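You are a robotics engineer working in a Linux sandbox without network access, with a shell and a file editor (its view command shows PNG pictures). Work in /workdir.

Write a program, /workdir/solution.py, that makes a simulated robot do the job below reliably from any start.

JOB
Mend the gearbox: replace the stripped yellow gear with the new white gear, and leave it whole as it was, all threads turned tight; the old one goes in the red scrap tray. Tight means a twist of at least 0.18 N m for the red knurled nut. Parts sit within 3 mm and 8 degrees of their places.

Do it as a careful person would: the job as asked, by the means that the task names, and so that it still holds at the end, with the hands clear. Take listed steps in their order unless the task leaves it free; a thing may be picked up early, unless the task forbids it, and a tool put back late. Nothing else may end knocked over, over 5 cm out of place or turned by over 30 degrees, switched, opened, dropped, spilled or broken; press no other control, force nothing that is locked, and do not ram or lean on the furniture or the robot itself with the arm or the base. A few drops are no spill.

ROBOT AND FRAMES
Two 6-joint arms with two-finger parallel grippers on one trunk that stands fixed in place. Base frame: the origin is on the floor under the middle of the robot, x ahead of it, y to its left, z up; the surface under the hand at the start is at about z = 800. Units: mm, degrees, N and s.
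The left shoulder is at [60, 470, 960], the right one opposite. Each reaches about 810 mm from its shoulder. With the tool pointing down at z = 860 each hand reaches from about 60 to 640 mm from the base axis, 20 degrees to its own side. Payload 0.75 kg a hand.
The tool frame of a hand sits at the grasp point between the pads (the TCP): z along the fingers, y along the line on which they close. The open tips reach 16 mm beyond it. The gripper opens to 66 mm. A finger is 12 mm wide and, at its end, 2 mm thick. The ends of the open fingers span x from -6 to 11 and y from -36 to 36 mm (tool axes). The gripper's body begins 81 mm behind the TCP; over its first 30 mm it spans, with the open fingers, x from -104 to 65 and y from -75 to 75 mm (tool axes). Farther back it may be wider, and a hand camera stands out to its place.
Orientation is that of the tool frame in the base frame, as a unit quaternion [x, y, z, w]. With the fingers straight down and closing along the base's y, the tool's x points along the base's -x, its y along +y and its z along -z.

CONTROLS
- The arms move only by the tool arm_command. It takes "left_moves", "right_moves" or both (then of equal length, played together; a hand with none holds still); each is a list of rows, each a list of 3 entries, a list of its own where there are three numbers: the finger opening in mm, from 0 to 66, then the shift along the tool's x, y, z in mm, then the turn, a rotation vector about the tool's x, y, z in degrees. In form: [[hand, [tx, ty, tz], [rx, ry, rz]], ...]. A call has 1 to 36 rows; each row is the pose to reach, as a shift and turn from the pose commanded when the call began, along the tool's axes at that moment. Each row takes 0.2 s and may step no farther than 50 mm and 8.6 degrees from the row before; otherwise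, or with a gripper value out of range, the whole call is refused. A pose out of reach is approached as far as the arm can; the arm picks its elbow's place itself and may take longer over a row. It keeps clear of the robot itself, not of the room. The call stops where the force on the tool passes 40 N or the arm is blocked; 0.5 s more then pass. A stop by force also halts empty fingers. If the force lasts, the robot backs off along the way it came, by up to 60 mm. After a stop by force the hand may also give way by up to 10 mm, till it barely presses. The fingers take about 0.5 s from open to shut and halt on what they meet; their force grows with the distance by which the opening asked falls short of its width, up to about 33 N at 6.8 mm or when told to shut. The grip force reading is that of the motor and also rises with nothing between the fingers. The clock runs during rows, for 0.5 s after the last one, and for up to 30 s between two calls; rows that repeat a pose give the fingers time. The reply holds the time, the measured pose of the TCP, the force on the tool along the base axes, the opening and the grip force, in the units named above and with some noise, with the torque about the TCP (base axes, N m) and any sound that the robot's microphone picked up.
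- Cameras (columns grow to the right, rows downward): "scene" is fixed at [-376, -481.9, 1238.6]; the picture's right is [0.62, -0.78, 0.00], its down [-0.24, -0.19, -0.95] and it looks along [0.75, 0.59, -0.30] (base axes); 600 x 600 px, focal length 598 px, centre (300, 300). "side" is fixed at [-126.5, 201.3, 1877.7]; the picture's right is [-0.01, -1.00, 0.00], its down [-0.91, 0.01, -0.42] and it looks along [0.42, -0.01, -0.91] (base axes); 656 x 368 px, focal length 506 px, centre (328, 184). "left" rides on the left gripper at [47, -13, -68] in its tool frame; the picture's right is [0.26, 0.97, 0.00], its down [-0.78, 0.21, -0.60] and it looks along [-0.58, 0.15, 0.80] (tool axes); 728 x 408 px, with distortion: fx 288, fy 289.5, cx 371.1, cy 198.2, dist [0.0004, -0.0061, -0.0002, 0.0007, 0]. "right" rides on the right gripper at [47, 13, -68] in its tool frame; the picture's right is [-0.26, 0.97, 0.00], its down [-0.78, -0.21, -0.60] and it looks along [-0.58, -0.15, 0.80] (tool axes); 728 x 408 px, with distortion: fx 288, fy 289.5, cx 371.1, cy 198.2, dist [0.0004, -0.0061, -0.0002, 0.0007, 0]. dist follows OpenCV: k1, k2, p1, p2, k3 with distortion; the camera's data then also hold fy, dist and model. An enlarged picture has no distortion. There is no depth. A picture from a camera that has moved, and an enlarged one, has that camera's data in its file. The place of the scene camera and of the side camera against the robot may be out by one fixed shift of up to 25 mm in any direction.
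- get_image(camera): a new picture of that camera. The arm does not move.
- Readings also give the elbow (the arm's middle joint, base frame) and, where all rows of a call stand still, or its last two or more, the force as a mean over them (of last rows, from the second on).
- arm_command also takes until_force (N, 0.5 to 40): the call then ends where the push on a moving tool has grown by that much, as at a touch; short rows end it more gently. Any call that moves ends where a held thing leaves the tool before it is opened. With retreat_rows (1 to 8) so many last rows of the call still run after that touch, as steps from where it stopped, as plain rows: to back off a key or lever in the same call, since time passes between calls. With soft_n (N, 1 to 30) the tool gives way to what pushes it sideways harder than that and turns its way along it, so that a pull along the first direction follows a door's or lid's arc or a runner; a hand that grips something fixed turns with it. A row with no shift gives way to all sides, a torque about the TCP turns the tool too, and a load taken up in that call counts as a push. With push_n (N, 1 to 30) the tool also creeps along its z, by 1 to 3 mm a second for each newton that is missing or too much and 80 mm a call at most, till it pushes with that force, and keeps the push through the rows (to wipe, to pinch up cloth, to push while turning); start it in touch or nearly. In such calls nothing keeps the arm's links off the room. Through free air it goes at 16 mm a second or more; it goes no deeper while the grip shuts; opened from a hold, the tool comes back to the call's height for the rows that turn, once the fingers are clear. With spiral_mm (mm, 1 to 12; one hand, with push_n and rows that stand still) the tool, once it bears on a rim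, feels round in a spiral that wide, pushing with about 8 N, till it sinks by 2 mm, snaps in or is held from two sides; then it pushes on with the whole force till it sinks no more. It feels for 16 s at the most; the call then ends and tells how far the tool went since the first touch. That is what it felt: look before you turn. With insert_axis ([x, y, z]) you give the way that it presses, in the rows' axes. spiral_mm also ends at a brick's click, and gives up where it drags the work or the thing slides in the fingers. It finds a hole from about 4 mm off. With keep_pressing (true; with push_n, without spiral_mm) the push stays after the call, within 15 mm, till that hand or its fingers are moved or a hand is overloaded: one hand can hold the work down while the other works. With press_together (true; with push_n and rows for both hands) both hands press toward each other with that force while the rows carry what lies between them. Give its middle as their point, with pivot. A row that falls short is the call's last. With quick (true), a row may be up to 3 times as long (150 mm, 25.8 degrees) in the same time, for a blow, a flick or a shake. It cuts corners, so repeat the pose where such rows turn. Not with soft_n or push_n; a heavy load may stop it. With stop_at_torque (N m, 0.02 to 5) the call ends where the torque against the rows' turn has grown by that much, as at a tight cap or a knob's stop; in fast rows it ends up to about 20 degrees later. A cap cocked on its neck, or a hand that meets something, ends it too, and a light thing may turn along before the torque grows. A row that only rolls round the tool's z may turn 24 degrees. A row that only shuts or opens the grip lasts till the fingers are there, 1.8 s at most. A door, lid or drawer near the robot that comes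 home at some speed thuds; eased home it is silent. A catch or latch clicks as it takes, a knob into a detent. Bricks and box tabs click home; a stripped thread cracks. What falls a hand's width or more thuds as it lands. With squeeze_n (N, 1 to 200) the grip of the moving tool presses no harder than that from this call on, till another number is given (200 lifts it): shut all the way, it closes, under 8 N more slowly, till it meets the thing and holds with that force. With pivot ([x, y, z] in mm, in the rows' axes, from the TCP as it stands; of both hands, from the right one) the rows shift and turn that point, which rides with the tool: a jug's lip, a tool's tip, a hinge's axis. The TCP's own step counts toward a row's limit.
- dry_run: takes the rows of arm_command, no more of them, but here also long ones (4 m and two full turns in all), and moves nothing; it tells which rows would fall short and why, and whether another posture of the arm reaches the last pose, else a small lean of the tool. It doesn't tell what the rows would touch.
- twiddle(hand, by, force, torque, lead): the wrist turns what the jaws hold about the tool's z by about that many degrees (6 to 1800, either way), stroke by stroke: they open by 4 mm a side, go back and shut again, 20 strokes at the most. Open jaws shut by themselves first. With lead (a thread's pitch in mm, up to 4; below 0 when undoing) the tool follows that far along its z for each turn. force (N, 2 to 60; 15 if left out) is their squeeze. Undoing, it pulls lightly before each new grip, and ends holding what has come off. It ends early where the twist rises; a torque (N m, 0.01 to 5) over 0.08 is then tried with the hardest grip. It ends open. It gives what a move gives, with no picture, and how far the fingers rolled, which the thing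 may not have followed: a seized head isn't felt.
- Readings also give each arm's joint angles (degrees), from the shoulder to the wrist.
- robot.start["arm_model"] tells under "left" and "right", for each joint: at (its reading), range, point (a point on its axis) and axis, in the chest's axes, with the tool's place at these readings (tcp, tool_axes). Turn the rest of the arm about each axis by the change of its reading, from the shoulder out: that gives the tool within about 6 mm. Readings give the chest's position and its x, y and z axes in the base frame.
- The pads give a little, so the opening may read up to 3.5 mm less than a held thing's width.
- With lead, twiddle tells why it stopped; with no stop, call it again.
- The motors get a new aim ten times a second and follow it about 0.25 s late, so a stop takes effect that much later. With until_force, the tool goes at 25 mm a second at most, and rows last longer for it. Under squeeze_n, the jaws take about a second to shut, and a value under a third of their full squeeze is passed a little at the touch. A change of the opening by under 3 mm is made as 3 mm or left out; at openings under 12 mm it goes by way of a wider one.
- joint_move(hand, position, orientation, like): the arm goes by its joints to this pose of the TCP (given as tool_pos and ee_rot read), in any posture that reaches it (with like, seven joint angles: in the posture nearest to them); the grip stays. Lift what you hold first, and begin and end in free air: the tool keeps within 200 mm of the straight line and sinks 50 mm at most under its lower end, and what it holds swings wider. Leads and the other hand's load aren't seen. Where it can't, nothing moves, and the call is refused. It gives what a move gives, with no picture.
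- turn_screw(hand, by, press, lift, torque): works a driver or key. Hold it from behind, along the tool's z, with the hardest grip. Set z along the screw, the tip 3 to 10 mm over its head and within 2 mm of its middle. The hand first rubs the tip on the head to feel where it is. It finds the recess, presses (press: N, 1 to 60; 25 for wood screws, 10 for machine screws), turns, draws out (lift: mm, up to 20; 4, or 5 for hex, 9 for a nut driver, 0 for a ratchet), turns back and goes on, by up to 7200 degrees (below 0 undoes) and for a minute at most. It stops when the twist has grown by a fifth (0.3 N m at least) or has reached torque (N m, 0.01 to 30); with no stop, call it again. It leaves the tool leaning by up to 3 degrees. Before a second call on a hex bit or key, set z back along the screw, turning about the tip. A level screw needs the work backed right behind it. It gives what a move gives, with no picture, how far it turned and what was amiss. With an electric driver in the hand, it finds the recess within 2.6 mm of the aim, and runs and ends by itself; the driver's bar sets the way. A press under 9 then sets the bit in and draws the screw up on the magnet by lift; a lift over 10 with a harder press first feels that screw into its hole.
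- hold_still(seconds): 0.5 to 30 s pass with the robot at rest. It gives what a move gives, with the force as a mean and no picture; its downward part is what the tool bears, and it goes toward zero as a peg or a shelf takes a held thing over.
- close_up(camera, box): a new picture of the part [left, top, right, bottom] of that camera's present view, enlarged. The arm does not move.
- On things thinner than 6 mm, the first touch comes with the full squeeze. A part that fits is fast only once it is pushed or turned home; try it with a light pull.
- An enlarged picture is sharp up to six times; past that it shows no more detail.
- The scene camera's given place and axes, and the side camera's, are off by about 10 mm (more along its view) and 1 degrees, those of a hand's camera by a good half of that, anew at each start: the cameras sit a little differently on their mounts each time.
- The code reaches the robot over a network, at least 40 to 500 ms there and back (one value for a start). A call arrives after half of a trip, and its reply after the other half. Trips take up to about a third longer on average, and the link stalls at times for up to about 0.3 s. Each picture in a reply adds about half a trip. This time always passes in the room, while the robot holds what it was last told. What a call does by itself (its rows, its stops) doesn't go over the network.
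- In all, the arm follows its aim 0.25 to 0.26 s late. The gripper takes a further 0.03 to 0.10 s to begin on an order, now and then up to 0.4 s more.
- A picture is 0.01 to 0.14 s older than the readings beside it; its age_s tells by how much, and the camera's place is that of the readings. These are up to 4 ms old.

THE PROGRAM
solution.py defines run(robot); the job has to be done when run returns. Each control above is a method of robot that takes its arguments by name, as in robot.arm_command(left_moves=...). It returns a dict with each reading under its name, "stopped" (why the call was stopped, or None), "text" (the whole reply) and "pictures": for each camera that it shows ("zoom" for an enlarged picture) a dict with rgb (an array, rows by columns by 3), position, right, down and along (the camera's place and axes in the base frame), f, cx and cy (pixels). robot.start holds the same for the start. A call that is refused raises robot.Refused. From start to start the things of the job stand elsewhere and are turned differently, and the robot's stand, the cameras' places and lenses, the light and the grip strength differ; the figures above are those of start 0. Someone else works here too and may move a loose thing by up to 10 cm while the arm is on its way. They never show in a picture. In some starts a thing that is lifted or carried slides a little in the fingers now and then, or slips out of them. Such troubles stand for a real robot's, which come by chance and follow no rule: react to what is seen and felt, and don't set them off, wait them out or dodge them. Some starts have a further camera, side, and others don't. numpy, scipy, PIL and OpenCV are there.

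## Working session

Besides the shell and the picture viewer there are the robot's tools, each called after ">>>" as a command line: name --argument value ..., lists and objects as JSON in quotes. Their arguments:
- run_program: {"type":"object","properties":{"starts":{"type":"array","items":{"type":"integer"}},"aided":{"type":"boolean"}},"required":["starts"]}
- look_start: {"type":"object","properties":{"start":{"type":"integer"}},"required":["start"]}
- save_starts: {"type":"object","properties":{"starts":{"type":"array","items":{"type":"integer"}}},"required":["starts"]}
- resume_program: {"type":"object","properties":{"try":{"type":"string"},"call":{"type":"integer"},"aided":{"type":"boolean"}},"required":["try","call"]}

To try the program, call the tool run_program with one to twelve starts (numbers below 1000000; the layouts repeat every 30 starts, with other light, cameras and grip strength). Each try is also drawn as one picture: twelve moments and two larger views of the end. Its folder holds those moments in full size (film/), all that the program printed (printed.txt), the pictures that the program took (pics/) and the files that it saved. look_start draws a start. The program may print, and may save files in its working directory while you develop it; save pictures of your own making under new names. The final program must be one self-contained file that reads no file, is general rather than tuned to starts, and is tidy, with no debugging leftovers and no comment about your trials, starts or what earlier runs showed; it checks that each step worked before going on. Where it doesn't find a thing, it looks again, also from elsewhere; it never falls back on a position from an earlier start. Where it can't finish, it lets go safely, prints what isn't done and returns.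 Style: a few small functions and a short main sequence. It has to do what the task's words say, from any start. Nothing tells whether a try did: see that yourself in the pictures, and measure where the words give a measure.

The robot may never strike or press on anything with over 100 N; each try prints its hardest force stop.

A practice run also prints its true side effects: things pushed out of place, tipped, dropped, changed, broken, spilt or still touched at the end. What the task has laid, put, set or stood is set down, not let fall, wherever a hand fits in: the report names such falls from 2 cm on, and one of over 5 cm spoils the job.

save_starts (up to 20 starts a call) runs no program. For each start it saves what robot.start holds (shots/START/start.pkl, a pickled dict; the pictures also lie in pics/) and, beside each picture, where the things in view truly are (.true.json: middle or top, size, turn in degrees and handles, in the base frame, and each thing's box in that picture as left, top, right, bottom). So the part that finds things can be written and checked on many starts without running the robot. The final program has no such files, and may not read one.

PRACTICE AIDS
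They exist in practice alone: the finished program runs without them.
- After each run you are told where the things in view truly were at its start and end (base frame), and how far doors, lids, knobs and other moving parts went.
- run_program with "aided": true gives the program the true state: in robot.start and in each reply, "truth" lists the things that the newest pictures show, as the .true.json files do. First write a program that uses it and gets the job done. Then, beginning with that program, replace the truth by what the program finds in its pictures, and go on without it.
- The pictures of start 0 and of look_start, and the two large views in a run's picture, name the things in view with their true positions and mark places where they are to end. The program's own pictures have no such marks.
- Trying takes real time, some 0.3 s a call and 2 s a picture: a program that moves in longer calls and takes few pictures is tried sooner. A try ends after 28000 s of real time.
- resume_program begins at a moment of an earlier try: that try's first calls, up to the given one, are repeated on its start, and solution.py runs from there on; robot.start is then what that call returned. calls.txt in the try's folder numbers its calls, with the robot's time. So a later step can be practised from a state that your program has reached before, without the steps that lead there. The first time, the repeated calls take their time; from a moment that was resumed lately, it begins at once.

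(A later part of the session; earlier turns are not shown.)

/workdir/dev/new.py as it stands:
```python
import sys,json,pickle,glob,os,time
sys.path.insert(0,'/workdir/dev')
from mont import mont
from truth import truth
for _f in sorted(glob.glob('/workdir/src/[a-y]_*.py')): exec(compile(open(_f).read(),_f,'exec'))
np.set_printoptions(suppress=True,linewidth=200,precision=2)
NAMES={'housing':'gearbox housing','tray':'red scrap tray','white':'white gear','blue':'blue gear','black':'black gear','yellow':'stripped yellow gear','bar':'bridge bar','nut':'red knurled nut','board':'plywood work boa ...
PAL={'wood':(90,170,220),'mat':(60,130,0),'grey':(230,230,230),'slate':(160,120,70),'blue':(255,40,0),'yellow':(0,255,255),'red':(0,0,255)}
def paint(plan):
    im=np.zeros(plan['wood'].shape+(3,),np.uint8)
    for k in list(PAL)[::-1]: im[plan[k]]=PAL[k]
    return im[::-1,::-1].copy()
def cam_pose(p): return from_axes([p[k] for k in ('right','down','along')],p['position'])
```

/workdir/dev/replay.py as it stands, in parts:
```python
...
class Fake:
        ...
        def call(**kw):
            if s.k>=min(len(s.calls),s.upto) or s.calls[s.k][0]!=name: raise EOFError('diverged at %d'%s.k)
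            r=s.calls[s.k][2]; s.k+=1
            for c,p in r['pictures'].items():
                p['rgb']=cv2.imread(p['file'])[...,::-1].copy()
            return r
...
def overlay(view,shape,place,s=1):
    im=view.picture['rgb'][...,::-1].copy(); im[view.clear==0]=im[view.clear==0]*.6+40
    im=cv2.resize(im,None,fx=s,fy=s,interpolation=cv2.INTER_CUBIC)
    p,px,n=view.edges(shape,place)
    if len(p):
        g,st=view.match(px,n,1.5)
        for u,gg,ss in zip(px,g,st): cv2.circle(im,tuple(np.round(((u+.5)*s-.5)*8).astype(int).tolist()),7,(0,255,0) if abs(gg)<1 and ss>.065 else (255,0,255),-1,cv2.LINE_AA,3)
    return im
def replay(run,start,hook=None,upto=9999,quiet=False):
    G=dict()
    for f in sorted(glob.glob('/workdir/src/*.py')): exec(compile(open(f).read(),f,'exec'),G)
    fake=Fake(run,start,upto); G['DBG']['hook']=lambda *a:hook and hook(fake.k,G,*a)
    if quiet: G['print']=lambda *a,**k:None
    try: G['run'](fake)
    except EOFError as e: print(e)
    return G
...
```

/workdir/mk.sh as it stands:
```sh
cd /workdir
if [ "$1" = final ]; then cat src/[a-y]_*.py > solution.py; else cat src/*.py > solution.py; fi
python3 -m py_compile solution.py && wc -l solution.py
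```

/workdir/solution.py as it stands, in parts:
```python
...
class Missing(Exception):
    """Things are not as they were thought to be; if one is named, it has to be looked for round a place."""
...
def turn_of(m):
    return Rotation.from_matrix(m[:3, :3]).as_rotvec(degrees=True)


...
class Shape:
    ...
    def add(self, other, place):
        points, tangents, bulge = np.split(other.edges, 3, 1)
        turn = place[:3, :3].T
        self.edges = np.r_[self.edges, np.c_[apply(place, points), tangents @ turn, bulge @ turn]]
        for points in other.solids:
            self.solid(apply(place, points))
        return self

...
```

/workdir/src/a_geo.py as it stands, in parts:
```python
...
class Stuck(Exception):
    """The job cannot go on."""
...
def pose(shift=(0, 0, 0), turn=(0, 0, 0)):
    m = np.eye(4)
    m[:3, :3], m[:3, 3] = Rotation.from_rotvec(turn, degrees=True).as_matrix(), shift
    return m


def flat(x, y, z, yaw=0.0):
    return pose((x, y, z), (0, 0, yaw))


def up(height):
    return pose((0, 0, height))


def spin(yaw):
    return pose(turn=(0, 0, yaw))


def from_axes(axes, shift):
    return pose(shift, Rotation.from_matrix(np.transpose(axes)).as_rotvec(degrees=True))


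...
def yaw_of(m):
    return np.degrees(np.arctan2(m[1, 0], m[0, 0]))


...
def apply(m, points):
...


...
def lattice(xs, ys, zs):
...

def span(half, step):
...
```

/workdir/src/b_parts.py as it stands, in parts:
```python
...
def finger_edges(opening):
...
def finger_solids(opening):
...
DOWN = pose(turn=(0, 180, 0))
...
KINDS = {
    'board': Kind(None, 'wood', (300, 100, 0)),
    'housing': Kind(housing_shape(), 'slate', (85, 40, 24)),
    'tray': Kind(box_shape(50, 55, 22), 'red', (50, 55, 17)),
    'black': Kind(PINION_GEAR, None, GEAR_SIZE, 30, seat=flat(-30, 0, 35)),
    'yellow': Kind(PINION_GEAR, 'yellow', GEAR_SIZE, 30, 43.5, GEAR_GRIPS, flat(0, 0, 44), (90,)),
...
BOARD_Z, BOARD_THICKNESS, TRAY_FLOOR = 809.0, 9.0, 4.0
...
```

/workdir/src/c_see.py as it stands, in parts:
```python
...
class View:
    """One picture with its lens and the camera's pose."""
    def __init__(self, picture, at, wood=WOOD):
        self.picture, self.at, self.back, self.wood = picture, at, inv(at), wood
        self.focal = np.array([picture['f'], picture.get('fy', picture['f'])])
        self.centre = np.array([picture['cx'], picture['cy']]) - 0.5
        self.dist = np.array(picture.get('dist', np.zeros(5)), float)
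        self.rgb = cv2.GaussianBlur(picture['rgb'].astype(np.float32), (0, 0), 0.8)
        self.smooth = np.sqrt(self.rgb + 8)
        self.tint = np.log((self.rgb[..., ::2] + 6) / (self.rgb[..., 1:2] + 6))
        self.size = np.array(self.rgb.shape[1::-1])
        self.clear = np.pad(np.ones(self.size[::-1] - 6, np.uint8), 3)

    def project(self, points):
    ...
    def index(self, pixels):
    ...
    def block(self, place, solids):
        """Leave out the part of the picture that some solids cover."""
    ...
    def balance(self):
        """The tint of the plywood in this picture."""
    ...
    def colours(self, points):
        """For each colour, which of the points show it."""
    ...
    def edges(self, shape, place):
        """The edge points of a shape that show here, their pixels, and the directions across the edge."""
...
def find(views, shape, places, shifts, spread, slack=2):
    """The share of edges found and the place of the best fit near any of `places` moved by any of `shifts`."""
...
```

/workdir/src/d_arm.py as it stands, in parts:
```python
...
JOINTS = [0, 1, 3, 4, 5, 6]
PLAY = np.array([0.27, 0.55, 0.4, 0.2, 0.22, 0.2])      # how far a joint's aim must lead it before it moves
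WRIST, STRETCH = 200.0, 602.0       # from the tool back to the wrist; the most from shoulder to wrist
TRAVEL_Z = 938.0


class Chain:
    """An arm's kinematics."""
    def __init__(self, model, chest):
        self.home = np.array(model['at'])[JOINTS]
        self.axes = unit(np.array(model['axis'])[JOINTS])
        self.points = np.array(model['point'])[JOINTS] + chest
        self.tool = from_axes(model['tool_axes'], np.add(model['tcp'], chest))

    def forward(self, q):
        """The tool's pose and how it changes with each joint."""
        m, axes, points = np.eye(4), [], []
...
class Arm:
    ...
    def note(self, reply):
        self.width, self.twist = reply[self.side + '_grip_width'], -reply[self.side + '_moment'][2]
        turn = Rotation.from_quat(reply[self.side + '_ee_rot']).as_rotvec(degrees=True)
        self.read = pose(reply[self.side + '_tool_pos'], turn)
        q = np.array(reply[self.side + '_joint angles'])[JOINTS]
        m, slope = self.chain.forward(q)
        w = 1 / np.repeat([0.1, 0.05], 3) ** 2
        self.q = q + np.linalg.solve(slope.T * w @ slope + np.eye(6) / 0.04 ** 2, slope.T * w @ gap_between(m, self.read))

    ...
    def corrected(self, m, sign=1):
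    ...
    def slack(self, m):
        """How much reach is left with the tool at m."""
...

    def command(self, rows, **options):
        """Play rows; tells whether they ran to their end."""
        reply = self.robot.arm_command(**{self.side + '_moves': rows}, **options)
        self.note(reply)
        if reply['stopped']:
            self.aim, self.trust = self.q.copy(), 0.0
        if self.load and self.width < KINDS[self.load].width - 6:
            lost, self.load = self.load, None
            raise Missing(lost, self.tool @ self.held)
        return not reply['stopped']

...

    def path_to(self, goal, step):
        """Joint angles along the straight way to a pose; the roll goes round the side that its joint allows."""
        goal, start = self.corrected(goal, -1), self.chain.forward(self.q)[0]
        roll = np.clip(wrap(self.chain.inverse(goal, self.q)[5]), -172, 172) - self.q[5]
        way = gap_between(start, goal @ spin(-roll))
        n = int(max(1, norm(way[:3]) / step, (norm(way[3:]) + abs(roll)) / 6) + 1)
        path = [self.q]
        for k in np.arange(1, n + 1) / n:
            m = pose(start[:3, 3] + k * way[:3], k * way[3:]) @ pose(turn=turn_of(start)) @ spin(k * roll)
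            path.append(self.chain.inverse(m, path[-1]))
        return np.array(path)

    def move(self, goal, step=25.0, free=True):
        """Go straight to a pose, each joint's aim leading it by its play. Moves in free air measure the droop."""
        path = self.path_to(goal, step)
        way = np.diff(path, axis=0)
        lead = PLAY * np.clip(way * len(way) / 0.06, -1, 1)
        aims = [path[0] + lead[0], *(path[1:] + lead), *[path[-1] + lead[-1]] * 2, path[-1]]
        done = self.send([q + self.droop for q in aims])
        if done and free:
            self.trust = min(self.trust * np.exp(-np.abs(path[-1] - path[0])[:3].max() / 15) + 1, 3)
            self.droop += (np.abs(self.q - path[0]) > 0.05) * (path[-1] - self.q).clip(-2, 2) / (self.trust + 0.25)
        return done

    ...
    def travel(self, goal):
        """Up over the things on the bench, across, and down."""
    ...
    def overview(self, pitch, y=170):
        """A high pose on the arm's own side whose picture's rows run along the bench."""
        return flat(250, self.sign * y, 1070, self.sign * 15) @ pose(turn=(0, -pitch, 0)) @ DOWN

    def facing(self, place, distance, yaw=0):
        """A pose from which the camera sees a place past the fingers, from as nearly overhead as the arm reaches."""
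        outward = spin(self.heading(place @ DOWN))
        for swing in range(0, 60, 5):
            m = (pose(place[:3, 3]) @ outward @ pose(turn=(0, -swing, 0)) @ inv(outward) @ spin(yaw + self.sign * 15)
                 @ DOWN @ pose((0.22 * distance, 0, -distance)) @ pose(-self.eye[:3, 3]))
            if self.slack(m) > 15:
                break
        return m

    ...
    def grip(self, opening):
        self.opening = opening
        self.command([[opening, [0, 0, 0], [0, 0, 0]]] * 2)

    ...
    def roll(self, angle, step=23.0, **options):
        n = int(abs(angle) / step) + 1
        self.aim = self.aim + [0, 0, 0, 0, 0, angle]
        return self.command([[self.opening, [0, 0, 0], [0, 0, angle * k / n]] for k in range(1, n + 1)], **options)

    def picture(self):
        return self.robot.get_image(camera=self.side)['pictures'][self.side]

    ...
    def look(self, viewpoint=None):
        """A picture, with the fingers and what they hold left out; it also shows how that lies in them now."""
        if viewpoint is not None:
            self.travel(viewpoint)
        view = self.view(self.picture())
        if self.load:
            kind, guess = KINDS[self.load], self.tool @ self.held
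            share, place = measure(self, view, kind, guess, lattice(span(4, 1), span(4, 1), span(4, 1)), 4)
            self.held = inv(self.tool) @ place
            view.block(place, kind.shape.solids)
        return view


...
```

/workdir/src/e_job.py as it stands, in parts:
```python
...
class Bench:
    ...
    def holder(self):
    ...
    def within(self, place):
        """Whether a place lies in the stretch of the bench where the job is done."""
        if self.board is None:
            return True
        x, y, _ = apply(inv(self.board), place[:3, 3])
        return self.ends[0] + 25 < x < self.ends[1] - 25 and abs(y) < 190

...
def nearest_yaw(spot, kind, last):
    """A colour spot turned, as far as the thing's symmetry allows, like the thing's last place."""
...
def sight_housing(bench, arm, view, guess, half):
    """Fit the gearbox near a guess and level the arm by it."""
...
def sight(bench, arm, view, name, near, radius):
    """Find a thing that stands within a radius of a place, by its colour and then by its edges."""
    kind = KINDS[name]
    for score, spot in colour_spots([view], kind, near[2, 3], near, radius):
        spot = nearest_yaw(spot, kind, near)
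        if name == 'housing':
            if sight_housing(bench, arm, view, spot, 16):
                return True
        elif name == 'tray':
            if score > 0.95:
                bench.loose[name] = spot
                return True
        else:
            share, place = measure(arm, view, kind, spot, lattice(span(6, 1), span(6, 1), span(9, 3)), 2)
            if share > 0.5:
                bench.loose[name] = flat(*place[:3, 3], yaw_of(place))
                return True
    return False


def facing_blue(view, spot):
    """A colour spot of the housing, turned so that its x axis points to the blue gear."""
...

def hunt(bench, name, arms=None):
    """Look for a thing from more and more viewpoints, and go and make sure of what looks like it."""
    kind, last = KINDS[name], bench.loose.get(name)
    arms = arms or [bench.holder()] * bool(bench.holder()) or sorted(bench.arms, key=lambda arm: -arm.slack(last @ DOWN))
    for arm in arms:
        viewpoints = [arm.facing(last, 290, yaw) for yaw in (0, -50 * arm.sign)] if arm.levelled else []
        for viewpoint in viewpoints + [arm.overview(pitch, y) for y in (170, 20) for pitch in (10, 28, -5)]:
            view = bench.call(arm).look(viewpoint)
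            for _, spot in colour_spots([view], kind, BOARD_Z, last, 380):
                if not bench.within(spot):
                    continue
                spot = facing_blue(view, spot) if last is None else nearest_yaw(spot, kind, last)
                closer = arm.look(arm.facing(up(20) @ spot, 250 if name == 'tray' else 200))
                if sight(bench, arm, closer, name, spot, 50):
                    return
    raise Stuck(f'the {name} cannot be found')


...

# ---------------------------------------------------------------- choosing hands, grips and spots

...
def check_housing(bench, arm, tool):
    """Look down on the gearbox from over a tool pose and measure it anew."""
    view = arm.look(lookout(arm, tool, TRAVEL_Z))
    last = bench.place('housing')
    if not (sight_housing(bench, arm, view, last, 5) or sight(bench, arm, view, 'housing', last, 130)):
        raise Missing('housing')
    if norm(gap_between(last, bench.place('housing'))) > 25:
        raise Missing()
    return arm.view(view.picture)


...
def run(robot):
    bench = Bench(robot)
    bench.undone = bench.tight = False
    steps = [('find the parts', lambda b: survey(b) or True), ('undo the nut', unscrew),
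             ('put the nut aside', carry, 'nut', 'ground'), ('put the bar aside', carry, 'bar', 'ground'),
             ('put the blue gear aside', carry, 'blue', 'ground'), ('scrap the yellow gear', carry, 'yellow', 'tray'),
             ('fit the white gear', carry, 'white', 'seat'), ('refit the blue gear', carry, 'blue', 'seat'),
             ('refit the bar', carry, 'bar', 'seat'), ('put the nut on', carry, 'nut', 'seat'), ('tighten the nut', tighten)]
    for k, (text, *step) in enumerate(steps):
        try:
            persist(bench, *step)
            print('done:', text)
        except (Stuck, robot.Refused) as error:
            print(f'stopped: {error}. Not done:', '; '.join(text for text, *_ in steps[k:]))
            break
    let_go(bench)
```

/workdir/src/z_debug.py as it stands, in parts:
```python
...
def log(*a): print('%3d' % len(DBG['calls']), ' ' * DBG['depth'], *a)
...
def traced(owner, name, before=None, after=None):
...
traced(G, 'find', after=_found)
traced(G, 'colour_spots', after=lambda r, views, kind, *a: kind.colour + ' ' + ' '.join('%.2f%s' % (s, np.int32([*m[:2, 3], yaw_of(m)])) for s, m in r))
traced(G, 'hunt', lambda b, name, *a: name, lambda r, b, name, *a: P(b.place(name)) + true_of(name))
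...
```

View /workdir/view/a.png

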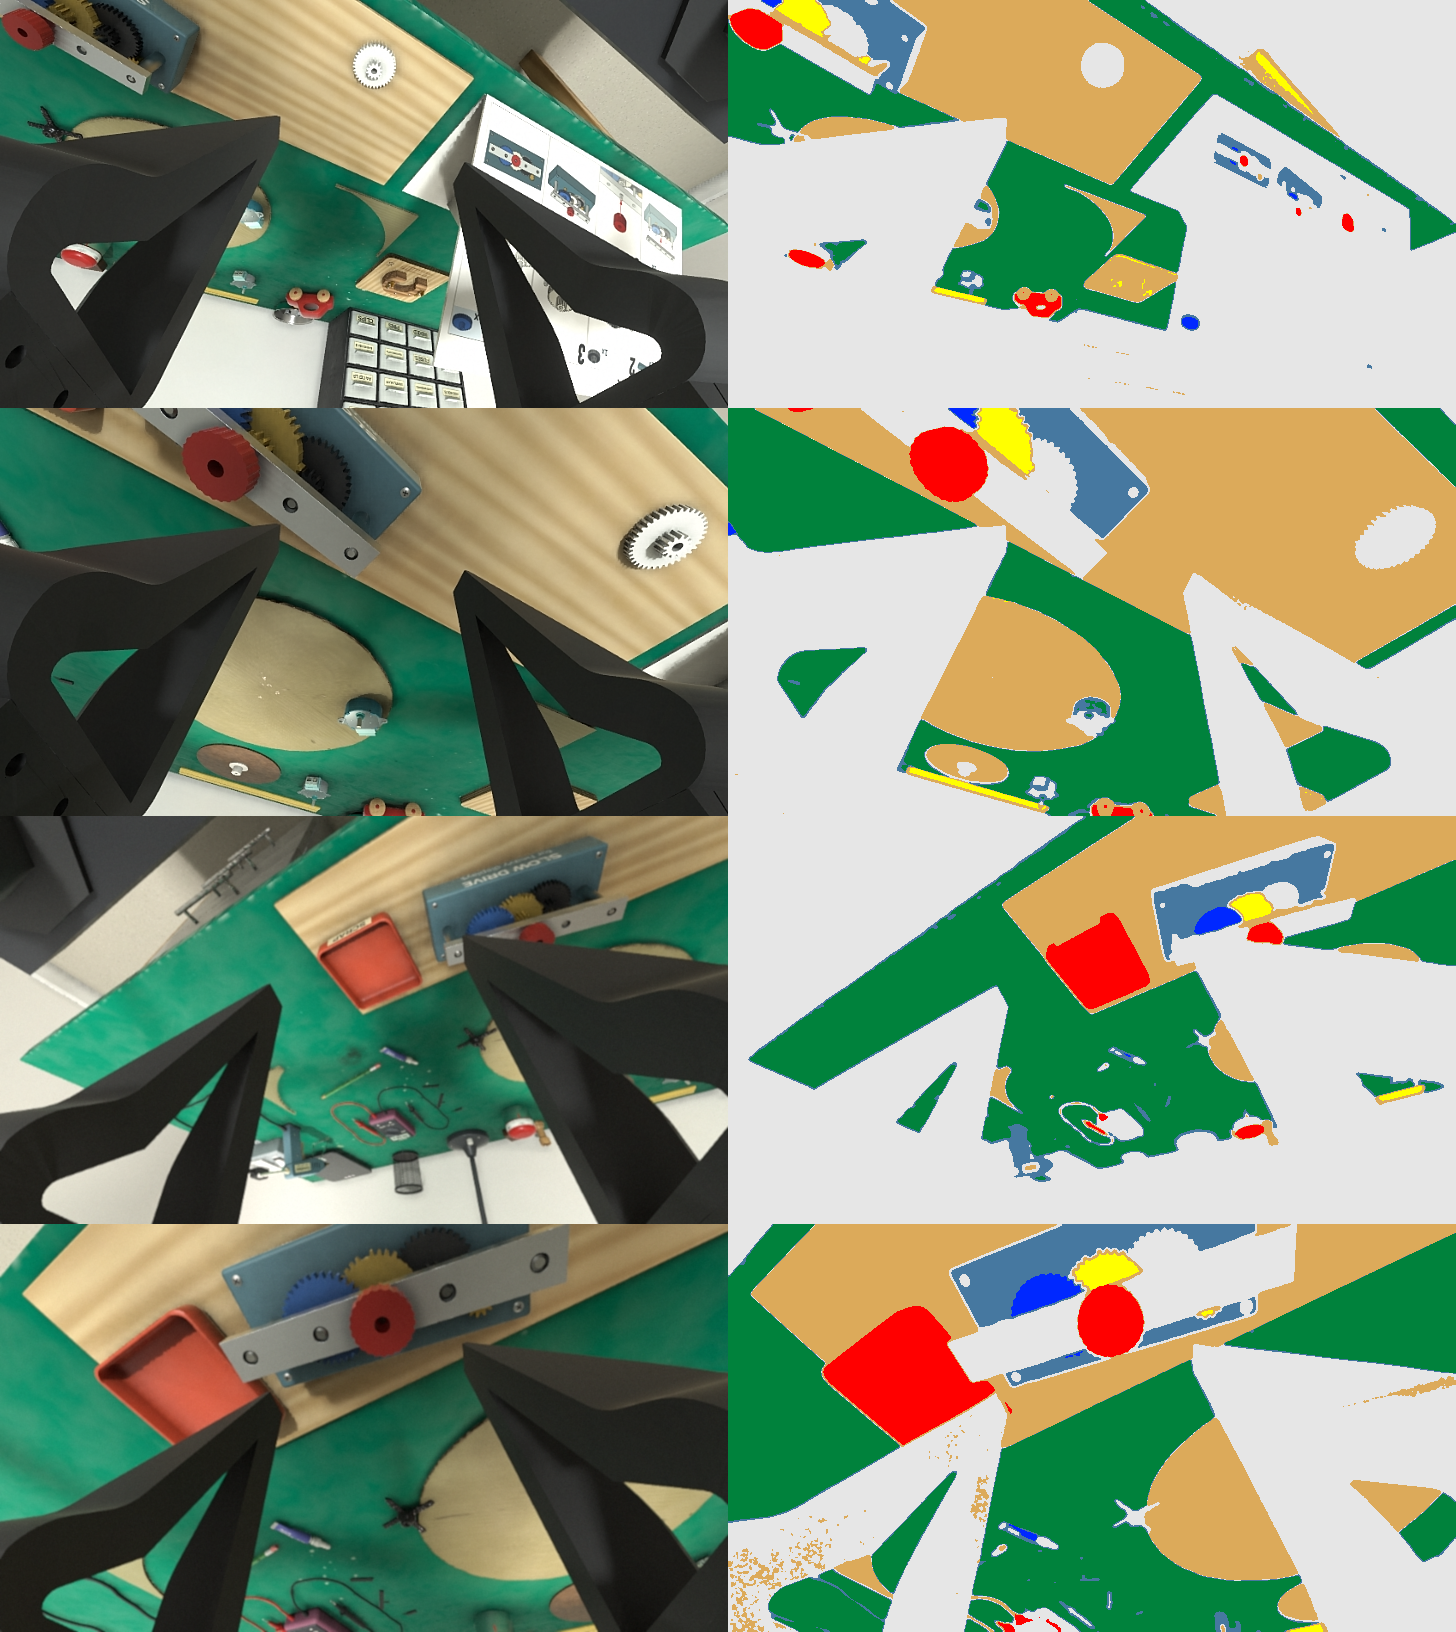

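```bash
cd /workdir && cat > dev/sub.py <<'E'
def sub(f,a,b):
    f='/workdir/src/'+f; s=open(f).read(); assert s.count(a)>=1,(f,a); open(f,'w').write(s.replace(a,b))
def between(f,a,b,new):
    f='/workdir/src/'+f; s=open(f).read(); i=s.index(a); j=s.index(b,i) if b else len(s); open(f,'w').write(s[:i]+new+s[j:])
E
python3 - <<'E'
import sys; sys.path.insert(0,'dev')
from sub import *
sub('d_arm.py',"[0.27, 0.55, 0.4, 0.2, 0.22, 0.2]","[0.27, 0.72, 0.5, 0.15, 0.24, 0.22]")
sub('d_arm.py',"1070, self.sign * 15)","1070, -self.sign * 15)")
sub('d_arm.py',"spin(yaw + self.sign * 15)","spin(yaw - self.sign * 15)")
sub('d_arm.py',"return flat(250, self.sign * y, 1070, -self.sign * 15) @ pose(turn=(0, -pitch, 0)) @ DOWN","return pose((250, self.sign * y, 1070), (0, -pitch, 0)) @ spin(-self.sign * 15) @ DOWN")
between('d_arm.py',"    def picture(self):","        if self.load:\n            kind, guess",'''    def shot(self, viewpoint=None):
        if viewpoint is not None:
            self.travel(viewpoint)
        return Shot(self.robot.get_image(camera=self.side)['pictures'][self.side], self.read, self.width)

    def calibrate(self, shots):
        """Find where the camera truly sits, from the fingers in its pictures, and how it shows the plywood."""
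        for picture, read, width in shots:
            view = View(picture, from_axes([picture[k] for k in ('right', 'down', 'along')], picture['position']))
            shifts = lattice(span(16, 1.4), span(12, 1.4), span(18, 2)) @ view.at[:3, :3].T
            share, tool = find([view], finger_edges(width), [read], shifts, (8, 0.3, 0.3), 3)
            if share > 0.85:
                self.eye, self.wood = inv(tool) @ view.at, view.balance()
                return
        raise Stuck(f'the {self.side} camera does not show its fingers')

    def view(self, shot):
        tool = self.corrected(shot.read)
        view = View(shot.picture, tool @ self.eye, self.wood).block(tool, finger_solids(shot.width))
        view.shot = shot
        return view

    def close_up(self, view, shape, place):
        pixels = view.project(apply(place, shape.edges[:, :3]))
        box = np.r_[(pixels.min(0) - 22).clip(0, view.size - 40), (pixels.max(0) + 22).clip(40, view.size)]
        picture = self.robot.close_up(camera=self.side, box=box.astype(int).tolist())['pictures']['zoom']
        return self.view(view.shot._replace(picture=picture))

    def look(self, viewpoint=None):
        """A picture, with the fingers and what they hold left out; it also shows how that lies in them now."""
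        view = self.view(self.shot(viewpoint))
''')
sub('d_arm.py',"TRAVEL_Z = 938.0\n","TRAVEL_Z = 938.0\nPITCHES = (10, 28, -6)\nShot = namedtuple('Shot', 'picture read width')\n")
sub('c_see.py',"self.picture, self.at, self.back, self.wood = picture, at, inv(at), wood","self.at, self.back, self.wood = at, inv(at), wood")
sub('e_job.py',"arm.view(view.picture)","arm.view(view.shot)")
sub('e_job.py',"""        if self.board is None:
            return True
""","")
sub('e_job.py',"sight_housing(bench, arm, view, spot, 16)","sight_housing(bench, arm, view, facing_blue(view, spot) if 'blue' in bench.mounted else spot, 16)")
between('e_job.py',"def hunt(","# ---------------------------------------------------------------- choosing",'''def candidates(bench, name, views):
    """The places on the bench that look most like a thing in any of some views."""
    spots = [spot for view in views for spot in colour_spots([view], KINDS[name], BOARD_Z, bench.board, 600)]
    return sorted((spot for spot in spots if bench.within(spot[1])), key=lambda spot: -spot[0])


def make_sure(bench, arm, name, views):
    """Go and have a closer look at what looks like a thing in some views."""
    for _, spot in candidates(bench, name, views)[:2]:
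        spot = nearest_yaw(spot, KINDS[name], bench.loose.get(name, spot))
        if sight(bench, arm, arm.look(arm.facing(up(20) @ spot, 260 if name in ('housing', 'tray') else 200)), name, spot, 50):
            return True
    return False


def hunt(bench, name, arms=None):
    """Look for a thing from more and more viewpoints."""
    last = bench.loose.get(name, bench.board)
    for arm in arms or [bench.holder()] * bool(bench.holder()) or sorted(bench.arms, key=lambda a: -a.slack(last @ DOWN)):
        viewpoints = [arm.facing(last, 300, yaw) for yaw in (0, -50 * arm.sign)]
        for viewpoint in viewpoints + [arm.overview(pitch, y) for y in (170, 20) for pitch in PITCHES]:
            if make_sure(bench, arm, name, [bench.call(arm).look(viewpoint)]):
                return
    raise Stuck(f'the {name} cannot be found')


def map_board(bench, views):
    """Find the board, and how far the mat is clear across its whole width beyond each end."""
    boards = colour_spots(views, KINDS['board'], BOARD_Z, flat(350, 0, 0), 300)
    if not boards:
        raise Stuck('the board cannot be found')
    bench.board, bench.ends = boards[0][1], []
    for way in (-1, 1):
        for reach in range(320, 700, 10):
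            line = apply(bench.board, lattice(way * reach, span(85, 5), -BOARD_THICKNESS))
            if np.any([view.colours(line)['mat'] for view in views], 0).mean() < 0.85:
                break
        bench.ends.append(way * (reach - 5))


def survey(bench):
    """Calibrate both arms and map the board with what stands on it."""
    views = []
    for arm in bench.arms:
        shots = [bench.call(arm).shot(arm.overview(pitch)) for pitch in PITCHES]
        arm.calibrate(shots)
        rough = views + [arm.view(shot) for shot in shots]
        map_board(bench, rough)
        if not make_sure(bench, arm, 'housing', rough):
            hunt(bench, 'housing', [arm])
        views += [arm.view(shot) for shot in shots]
    map_board(bench, views)
    for name in ('tray', 'white'):
        score, bench.loose[name] = (candidates(bench, name, views) or [(0, bench.board)])[0]
        if score < 1:
            hunt(bench, name)
    return True


''')
sub('e_job.py',"lambda b: survey(b) or True","survey")
sub('z_debug.py',"traced(G, 'colour_spots', after=lambda r, views, kind, *a: kind.colour + ' ' + ' '.join('%.2f%s' % (s, np.int32([*m[:2, 3], yaw_of(m)])) for s, m in r))",
"""_spots = colour_spots
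def colour_spots(views, kind, z, near=None, radius=0):
    r = _spots(views, kind, z, near, radius)
    if radius != 600: log('spots', kind.colour, *['%.2f%s' % (s, np.int32([*m[:2, 3], yaw_of(m)])) for s, m in r])
    return r
traced(G, 'candidates', after=lambda r, b, name, v: name + ' ' + ' '.join('%.2f%s' % (s, np.int32([*m[:2, 3], yaw_of(m)])) for s, m in r[:5]))""")
s=open('dev/replay.py').read().replace("view.picture['rgb'][...,::-1].copy()","(view.shot.picture['rgb'] if hasattr(view,'shot') else np.uint8(view.rgb))[...,::-1].copy()"); open('dev/replay.py','w').write(s)
E
sh mk.sh
```

```text
1243 solution.py
```

>>> run_program --starts '[0,20]' --aided true

```text
start 0: the program ran to its end; ended at 392 s after 164 calls; force stops 0; side effects: gb middle is still touched; picture: runs/018_start0/film.png
truly, at the start (base frame, mm): gearbox housing middle [392.0, -71.0, 854.0], turned -102.0 degrees; black gear middle [398.0, -41.0, 853.0], turned -102.0 degrees; white gear middle [316.0, 196.0, 818.0], turned 83.0 degrees; blue gear middle [386.0, -100.0, 871.0], turned -102.0 degrees; bridge bar middle [392.0, -71.0, 886.0], turned -102.0 degrees; red knurled nut middle [392.0, -71.0, 898.0], turned -102.0 degrees; stripped yellow gear middle [392.0, -71.0, 862.0], turned -102.0 degrees; scrap top [390.0, -239.0, 813.0], turned -90.0 degrees; plywood work board middle [372.0, 1.0, 804.0], turned -90.0 degrees; red scrap tray middle [390.0, -239.0, 820.0], turned -90.0 degrees; blue motor shaft middle [640.0, 114.0, 835.0], turned to 0.0 degrees (shut 0.0, open 360.0); blue turntable motor middle [657.0, 127.0, 817.0], turned 38.0 degrees; big cardboard offcut middle [595.0, 319.0, 802.0], turned -88.0 degrees; super glue tube middle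 [599.0, -298.0, 805.0], turned 118.0 degrees; black cross connector middle [628.0, -162.0, 810.0], turned -74.0 degrees; super glue tube cap middle [626.0, -284.0, 806.0], turned 118.0 degrees
truly, at the end (base frame, mm): gearbox housing middle [392.0, -71.0, 854.0], turned -102.0 degrees; black gear middle [399.0, -41.0, 853.0], turned -102.0 degrees; white gear middle [388.0, -39.0, 928.0], turned -147.0 degrees; blue gear middle [314.0, 22.0, 818.0], turned -30.0 degrees; bridge bar middle [437.0, -406.0, 804.0], turned -90.0 degrees; red knurled nut middle [319.0, -362.0, 808.0], turned 148.0 degrees; stripped yellow gear middle [394.0, -239.0, 822.0], turned -92.0 degrees; scrap top [390.0, -239.0, 813.0], turned -90.0 degrees; plywood work board middle [372.0, 1.0, 804.0], turned -90.0 degrees; red scrap tray middle [390.0, -239.0, 820.0], turned -90.0 degrees; black cross connector middle [628.0, -162.0, 810.0], turned -74.0 degrees; blue turntable motor middle [657.0, 127.0, 817.0], turned 38.0 degrees; cardboard disc middle [699.0, 1.0, 804.0], turned -90.0 degrees; super glue tube middle [599.0, -298.0, 805.0], turned 118.0 degrees; super glue tube cap middle [626.0, -284.0, 806.0], turned 118.0 degrees; big cardboard offcut middle [595.0, 319.0, 802.0], turned -88.0 degrees
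truly, parts that move: blue motor shaft turns from 0 (shut) to 360 (open) degrees: 0 at the start, 0 to 0 on the way, 0 at the end; multimeter dial turns from -48 (shut) to 48 (open) degrees: -48 at the start, -48 to -48 on the way, -48 at the end
0.7 22.5 917.5 y-24.1 t1.0) d[-0.5 -0.2 -0.7]
122   held blue (2.7 -0.2 18.9 y0.3 t0.4) change [-0.3  0.5  0.7  0.4  0.4 -0. ]
124   move err [ 0.8  0.5  3.9 -0.1 -0.  -0.2] F[-5.1 -9.4 -0.5] M0.02 w43.4 slack 43
125   release -> (314.2 29.0 808.8 y-29.6 t0.6)
127   spots blue 1.19[314  26   0]
128   find -> blue 0.87 (312.8 26.4 808.8 y-24.8 t0.4) d[-1.2  0.4 -0.1]
done: put the blue gear aside
128  take yellow right tool (393.7 -64.9 869.5 y-101.7 t0.0) T(393 -71 853 y-102 t0 @128)
131   find -> box 0.90 (392.9 -67.5 808.5 y-101.9 t0.2) d[-0.2  0.4 -0.5]
131   level -> right lean [2.  0.7 0. ] rise -0.2
133   reach_round -> part (392.5 -67.2 853.0 y-101.9 t0.0) tool (392.5 -63.8 870.8 y-101.9 t0.1) T(393 -71 853 y-102 t0 @133)
135   move err [ 1.9  1.6  1.9  0.3  0.1 -0. ] F[ 1.5  1.4 -1.3] M-0.04 w43.4 slack 54
135  take -> F[ 1.5  1.4 -1.3] M-0.04 w43.4
135  set_down yellow tray (394.0 -238.0 813.0 y88.0 t0.0)
139   find -> white 0.77 (394.3 -249.1 922.8 y-76.8 t0.7) d[-0.5  0.3 -0.2]
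139   held yellow (2.9 -0.1 18.2 y0.1 t0.3) change [-0.3  0.5  0.2 -0.1 -0.3 -0. ]
141   move err [-0.2  2.1  3.7  0.1  0.  -0. ] F[-1.7 -1.   7.4] M0.01 w43.4 slack 190
142   release -> (395.8 -234.5 812.5 y-91.9 t0.7)
144   spots yellow 0.96[ 394 -236    0]
145   find -> white 0.62 (393.5 -236.5 812.8 y-76.7 t0.3) d[-0.5 -0.5 -0. ]
done: scrap the yellow gear
145  take white left tool (316.9 198.0 823.8 y180.0 t20.0) T(316 196 809 y83 t0 @145)
150   spots grey 1.28[314 196   0] 0.58[228 268   0] 0.56[232 232   0]
151   find -> white 0.92 (314.2 195.7 809.6 y8.9 t0.7) d[ 0.2 -0.3  0.6]
153   spots grey 1.25[316 196   0] 0.45[238 300   0] 0.41[302 324   0]
154   find -> white 0.91 (315.5 195.4 809.4 y8.9 t0.7) d[-0.5 -0.6 -0.2]
156   reach_round -> part (315.5 195.4 809.4 y-0.0 t0.0) tool (322.6 195.1 825.6 y180.0 t19.8) T(316 196 809 y83 t0 @156)
158   move err [ 0.9 -0.4  1.  -0.3 -0.4 -0.2] F[ 0.3  0.  -0.6] M0.07 w43.2 slack 165
158  take -> F[ 0.3  0.  -0.6] M0.07 w43.2
158  slip_on white
161   move err [-8.9 36.2 -1.5  4.3  9.1 36.2] F[-7.6 10.8 -1.7] M-0.07 w43.2 slack 4
stopped: row 1 steps farther than a row can; nothing moved. Not done: fit the white gear; refit the blue gear; refit the bar; put the nut on; tighten the nut
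161  set_down white ground (430.5 132.7 809.0 y-89.3 t0.0)
could not clear away: row 1 steps farther than a row can; nothing moved
could not clear away: row 1 steps farther than a row can; nothing moved
calls 161 pictures 34 real 481 s cpu 75

start 20: the program ran to its end; ended at 200 s after 80 calls; force stops 0; side effects: none; picture: runs/018_start20/film.png
truly, at the start (base frame, mm): gearbox housing middle [391.0, 4.0, 854.0], turned -95.0 degrees; black gear middle [394.0, 33.0, 853.0], turned -95.0 degrees; white gear middle [415.0, 146.0, 818.0], turned -98.0 degrees; blue gear middle [389.0, -26.0, 871.0], turned -95.0 degrees; bridge bar middle [391.0, 4.0, 886.0], turned -95.0 degrees; red knurled nut middle [391.0, 4.0, 898.0], turned -95.0 degrees; stripped yellow gear middle [391.0, 4.0, 862.0], turned -95.0 degrees; scrap top [404.0, -190.0, 813.0], turned -89.0 degrees; plywood work board middle [380.0, 49.0, 804.0], turned -89.0 degrees; red scrap tray middle [404.0, -190.0, 820.0], turned -89.0 degrees; blue motor shaft middle [640.0, 164.0, 835.0], turned to 0.0 degrees (shut 0.0, open 360.0); super glue tube middle [599.0, -248.0, 805.0], turned 118.0 degrees; blue turntable motor middle [657.0, 178.0, 817.0], turned 38.0 degrees; black cross connector middle [628.0, -112.0, 810.0], turned -74.0 degrees; super glue tube cap middle [626.0, -234.0, 806.0], turned 118.0 degrees; cardboard disc middle [699.0, 51.0, 804.0], turned -90.0 degrees
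truly, at the end (base frame, mm): gearbox housing middle [390.0, 3.0, 854.0], turned -94.0 degrees; black gear middle [392.0, 33.0, 853.0], turned -94.0 degrees; white gear middle [415.0, 146.0, 818.0], turned -98.0 degrees; blue gear middle [388.0, -27.0, 871.0], turned -94.0 degrees; bridge bar middle [389.0, 4.0, 886.0], turned -94.0 degrees; red knurled nut middle [390.0, 3.0, 899.0], turned -86.0 degrees; stripped yellow gear middle [389.0, 3.0, 862.0], turned -94.0 degrees; scrap top [404.0, -190.0, 813.0], turned -89.0 degrees; plywood work board middle [380.0, 49.0, 804.0], turned -89.0 degrees; red scrap tray middle [404.0, -190.0, 820.0], turned -89.0 degrees; blue turntable motor middle [657.0, 178.0, 817.0], turned 38.0 degrees; black cross connector middle [628.0, -112.0, 810.0], turned -74.0 degrees; cardboard disc middle [699.0, 51.0, 804.0], turned -90.0 degrees
truly, parts that move: blue motor shaft turns from 0 (shut) to 360 (open) degrees: 0 at the start, 0 to 0 on the way, 0 at the end
1065.0 y-164.1 t10.2) d[ 2.  -3.1 -7.4]
 21  spots wood 0.93[382  54  88]
 21  candidates -> housing 0.72[388   4  84] 0.65[384   6  82] 0.51[378  20  91] 0.33[370  16  68]
 24  spots slate 0.55[392  14  84]
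 24  find -> box 0.88 (388.9 12.6 811.6 y-95.0 t1.6) d[-3.1 -1.4  2.6]
 24  level -> right lean [-1.   1.3  0. ] rise -1.6
 24  spots wood 0.93[382  54  88]
 24  candidates -> tray 1.26[ 402 -186   92] 1.25[ 400 -186   92] 1.17[ 400 -186   92] 1.07[ 396 -184    0] 1.01[ 408 -186    0]
 24  candidates -> white 1.30[420 148   0] 1.30[424 148   0] 1.30[418 146   0] 1.18[406 148   0] 0.79[464  40   0]
 24  survey -> board (382.0 54.0 809.0 y88.7 t0.0) ends [-685, 345] housing (389.0 7.1 809.0 y-95.0 t0.0)T(391 4 809 y-95 t0 @24) tray (402.0 -186.0 809.0 y92.0 t0.0)T(404 -190 809 y-89 t0 @24) white (420.0 148.0 809.0 y0.0 t0.0)T(415 146 809 y-98 t0 @24)
done: find the parts
 30  find -> box 0.84 (394.5 6.2 810.1 y-96.2 t0.3) d[ 5.5 -0.8  1.1]
 30  level -> left lean [-2.5 -1.6  0. ] rise 0.6
 31  find -> nut 0.90 (395.1 6.6 890.1 y-79.3 t0.3) d[-0.1  0.   0.1]
 31  check_mounted -> nut [-0.1  0.   0.1  0.2  0.1  0. ] T(391 4 890 y-95 t0 @31) T(391 4 809 y-95 t0 @31)
 42  roll -280 j5 103.8 (396.0 7.3 908.7 y-130.8 t0.3) F[ 1.2 -1.2  0.9] M0.09 w25.2
 46  roll -280 j5 174.8 (395.0 6.4 907.4 y-59.9 t0.2) F[-5.6  8.8 -1.9] M0.07 w25.2
 50  roll -280 j5 174.9 (395.4 6.5 907.6 y-59.7 t0.2) F[-0.4  1.2 -0.1] M0.04 w25.2
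 54  roll -280 j5 175.0 (395.6 6.3 911.2 y-59.6 t0.3) F[-8.6 11.7 -0.9] M0.05 w25.2
 58  roll -280 j5 175.0 (396.3 5.5 910.9 y-59.5 t0.6) F[ 2.1 -5.   3.7] M0.03 w25.2
 62  roll -280 j5 175.1 (396.1 4.7 911.6 y-59.3 t0.9) F[-2.9  2.  -0.2] M0.04 w25.2
 66  roll -280 j5 175.3 (395.8 3.8 910.6 y-59.2 t1.0) F[ 2.  -4.5  2.1] M0.03 w25.2
 70  roll -280 j5 175.3 (395.9 3.5 909.5 y-59.2 t1.5) F[-9.3  9.9  0.9] M-0.03 w25.2
 74  roll -280 j5 175.2 (396.0 5.1 910.7 y-59.0 t1.7) F[-0.3 -4.   3.1] M0.01 w25.2
stopped: row 1 steps farther than a row can; nothing moved. Not done: undo the nut; put the nut aside; put the bar aside; put the blue gear aside; scrap the yellow gear; fit the white gear; refit the blue gear; refit the bar; put the nut on; tighten the nut
 76  move err [  4.7  -6.  -27.3   0.4  -0.1  -0. ] F[-6.7  8.9 -5.5] M0.08 w38.4 slack 3
 78  move err [ 139.6 -305.   -52.5    0.8    1.   122.2] F[-1.9  2.5 -0.2] M-0.07 w38.4 slack 205
could not clear away: row 1 steps farther than a row can; nothing moved
calls 78 pictures 10 real 258 s cpu 52
```

```bash
cd /workdir; ls -l --time-style=full-iso runs/018*/printed.txt solution.py | cut -c25-; python3 - <<'E'
import sys; sys.path.insert(0,'dev')
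from sub import *
sub('d_arm.py',"""        self.tool = from_axes(model['tool_axes'], np.add(model['tcp'], chest))
""","""        self.tool = from_axes(model['tool_axes'], np.add(model['tcp'], chest))
        self.signs = np.r_[np.ones(5), np.sign(self.axes[5] @ self.tool[:3, 2])]     # the roll counts about the tool's z
        self.home, self.axes = self.home * self.signs, self.axes * self.signs[:, None]
""")
sub('d_arm.py',"q = np.array(reply[self.side + '_joint angles'])[JOINTS]","q = np.array(reply[self.side + '_joint angles'])[JOINTS] * self.chain.signs")
between('d_arm.py',"    def command(self","    def path_to(",'''    def command(self, rows, aim, **options):
        """Play rows that leave the joints aiming at `aim`; tells whether they ran to their end."""
        reply = self.robot.arm_command(**{self.side + '_moves': rows}, **options)
        self.note(reply)
        self.aim = aim
        if reply['stopped'] or np.abs(aim - self.q).max() > 6:
            self.aim, self.trust = self.q.copy(), 0.0
        if self.load and self.width < KINDS[self.load].width - 6:
            lost, self.load = self.load, None
            raise Missing(lost, self.tool @ self.held)
        return not reply['stopped']

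    def send(self, aims):
        for k in range(0, len(aims), 36):
            start = inv(self.chain.forward(self.aim)[0])
            rows = [start @ self.chain.forward(q)[0] for q in aims[k:k + 36]]
            if not self.command([[self.opening, m[:3, 3].tolist(), turn_of(m).tolist()] for m in rows], aims[k:k + 36][-1]):
                return False
        return True

''')
sub('d_arm.py',"self.command([[opening, [0, 0, 0], [0, 0, 0]]] * 2)","self.command([[opening, [0, 0, 0], [0, 0, 0]]] * 2, self.aim)")
sub('d_arm.py',"""        self.aim = self.aim + [0, 0, 0, 0, 0, angle]
        return self.command([[self.opening, [0, 0, 0], [0, 0, angle * k / n]] for k in range(1, n + 1)], **options)""","""        rows = [[self.opening, [0, 0, 0], [0, 0, angle * k / n]] for k in range(1, n + 1)]
        return self.command(rows, self.aim + [0, 0, 0, 0, 0, angle], **options)""")
sub('d_arm.py',"aims = [path[0] + lead[0], *(path[1:] + lead)","aims = [(self.aim - self.droop + path[0] + lead[0]) / 2, *(path[1:] + lead)") if 0 else None
E
sh mk.sh; python3 dev/replay.py 18 0 118 122 131 139 151 154
```

```text
  7701 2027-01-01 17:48:16.835003378 +0000 runs/018_start0/printed.txt
  2878 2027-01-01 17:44:31.970993893 +0000 runs/018_start20/printed.txt
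 56796 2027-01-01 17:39:51.686982071 +0000 solution.py
1245 solution.py
diverged at 154
```

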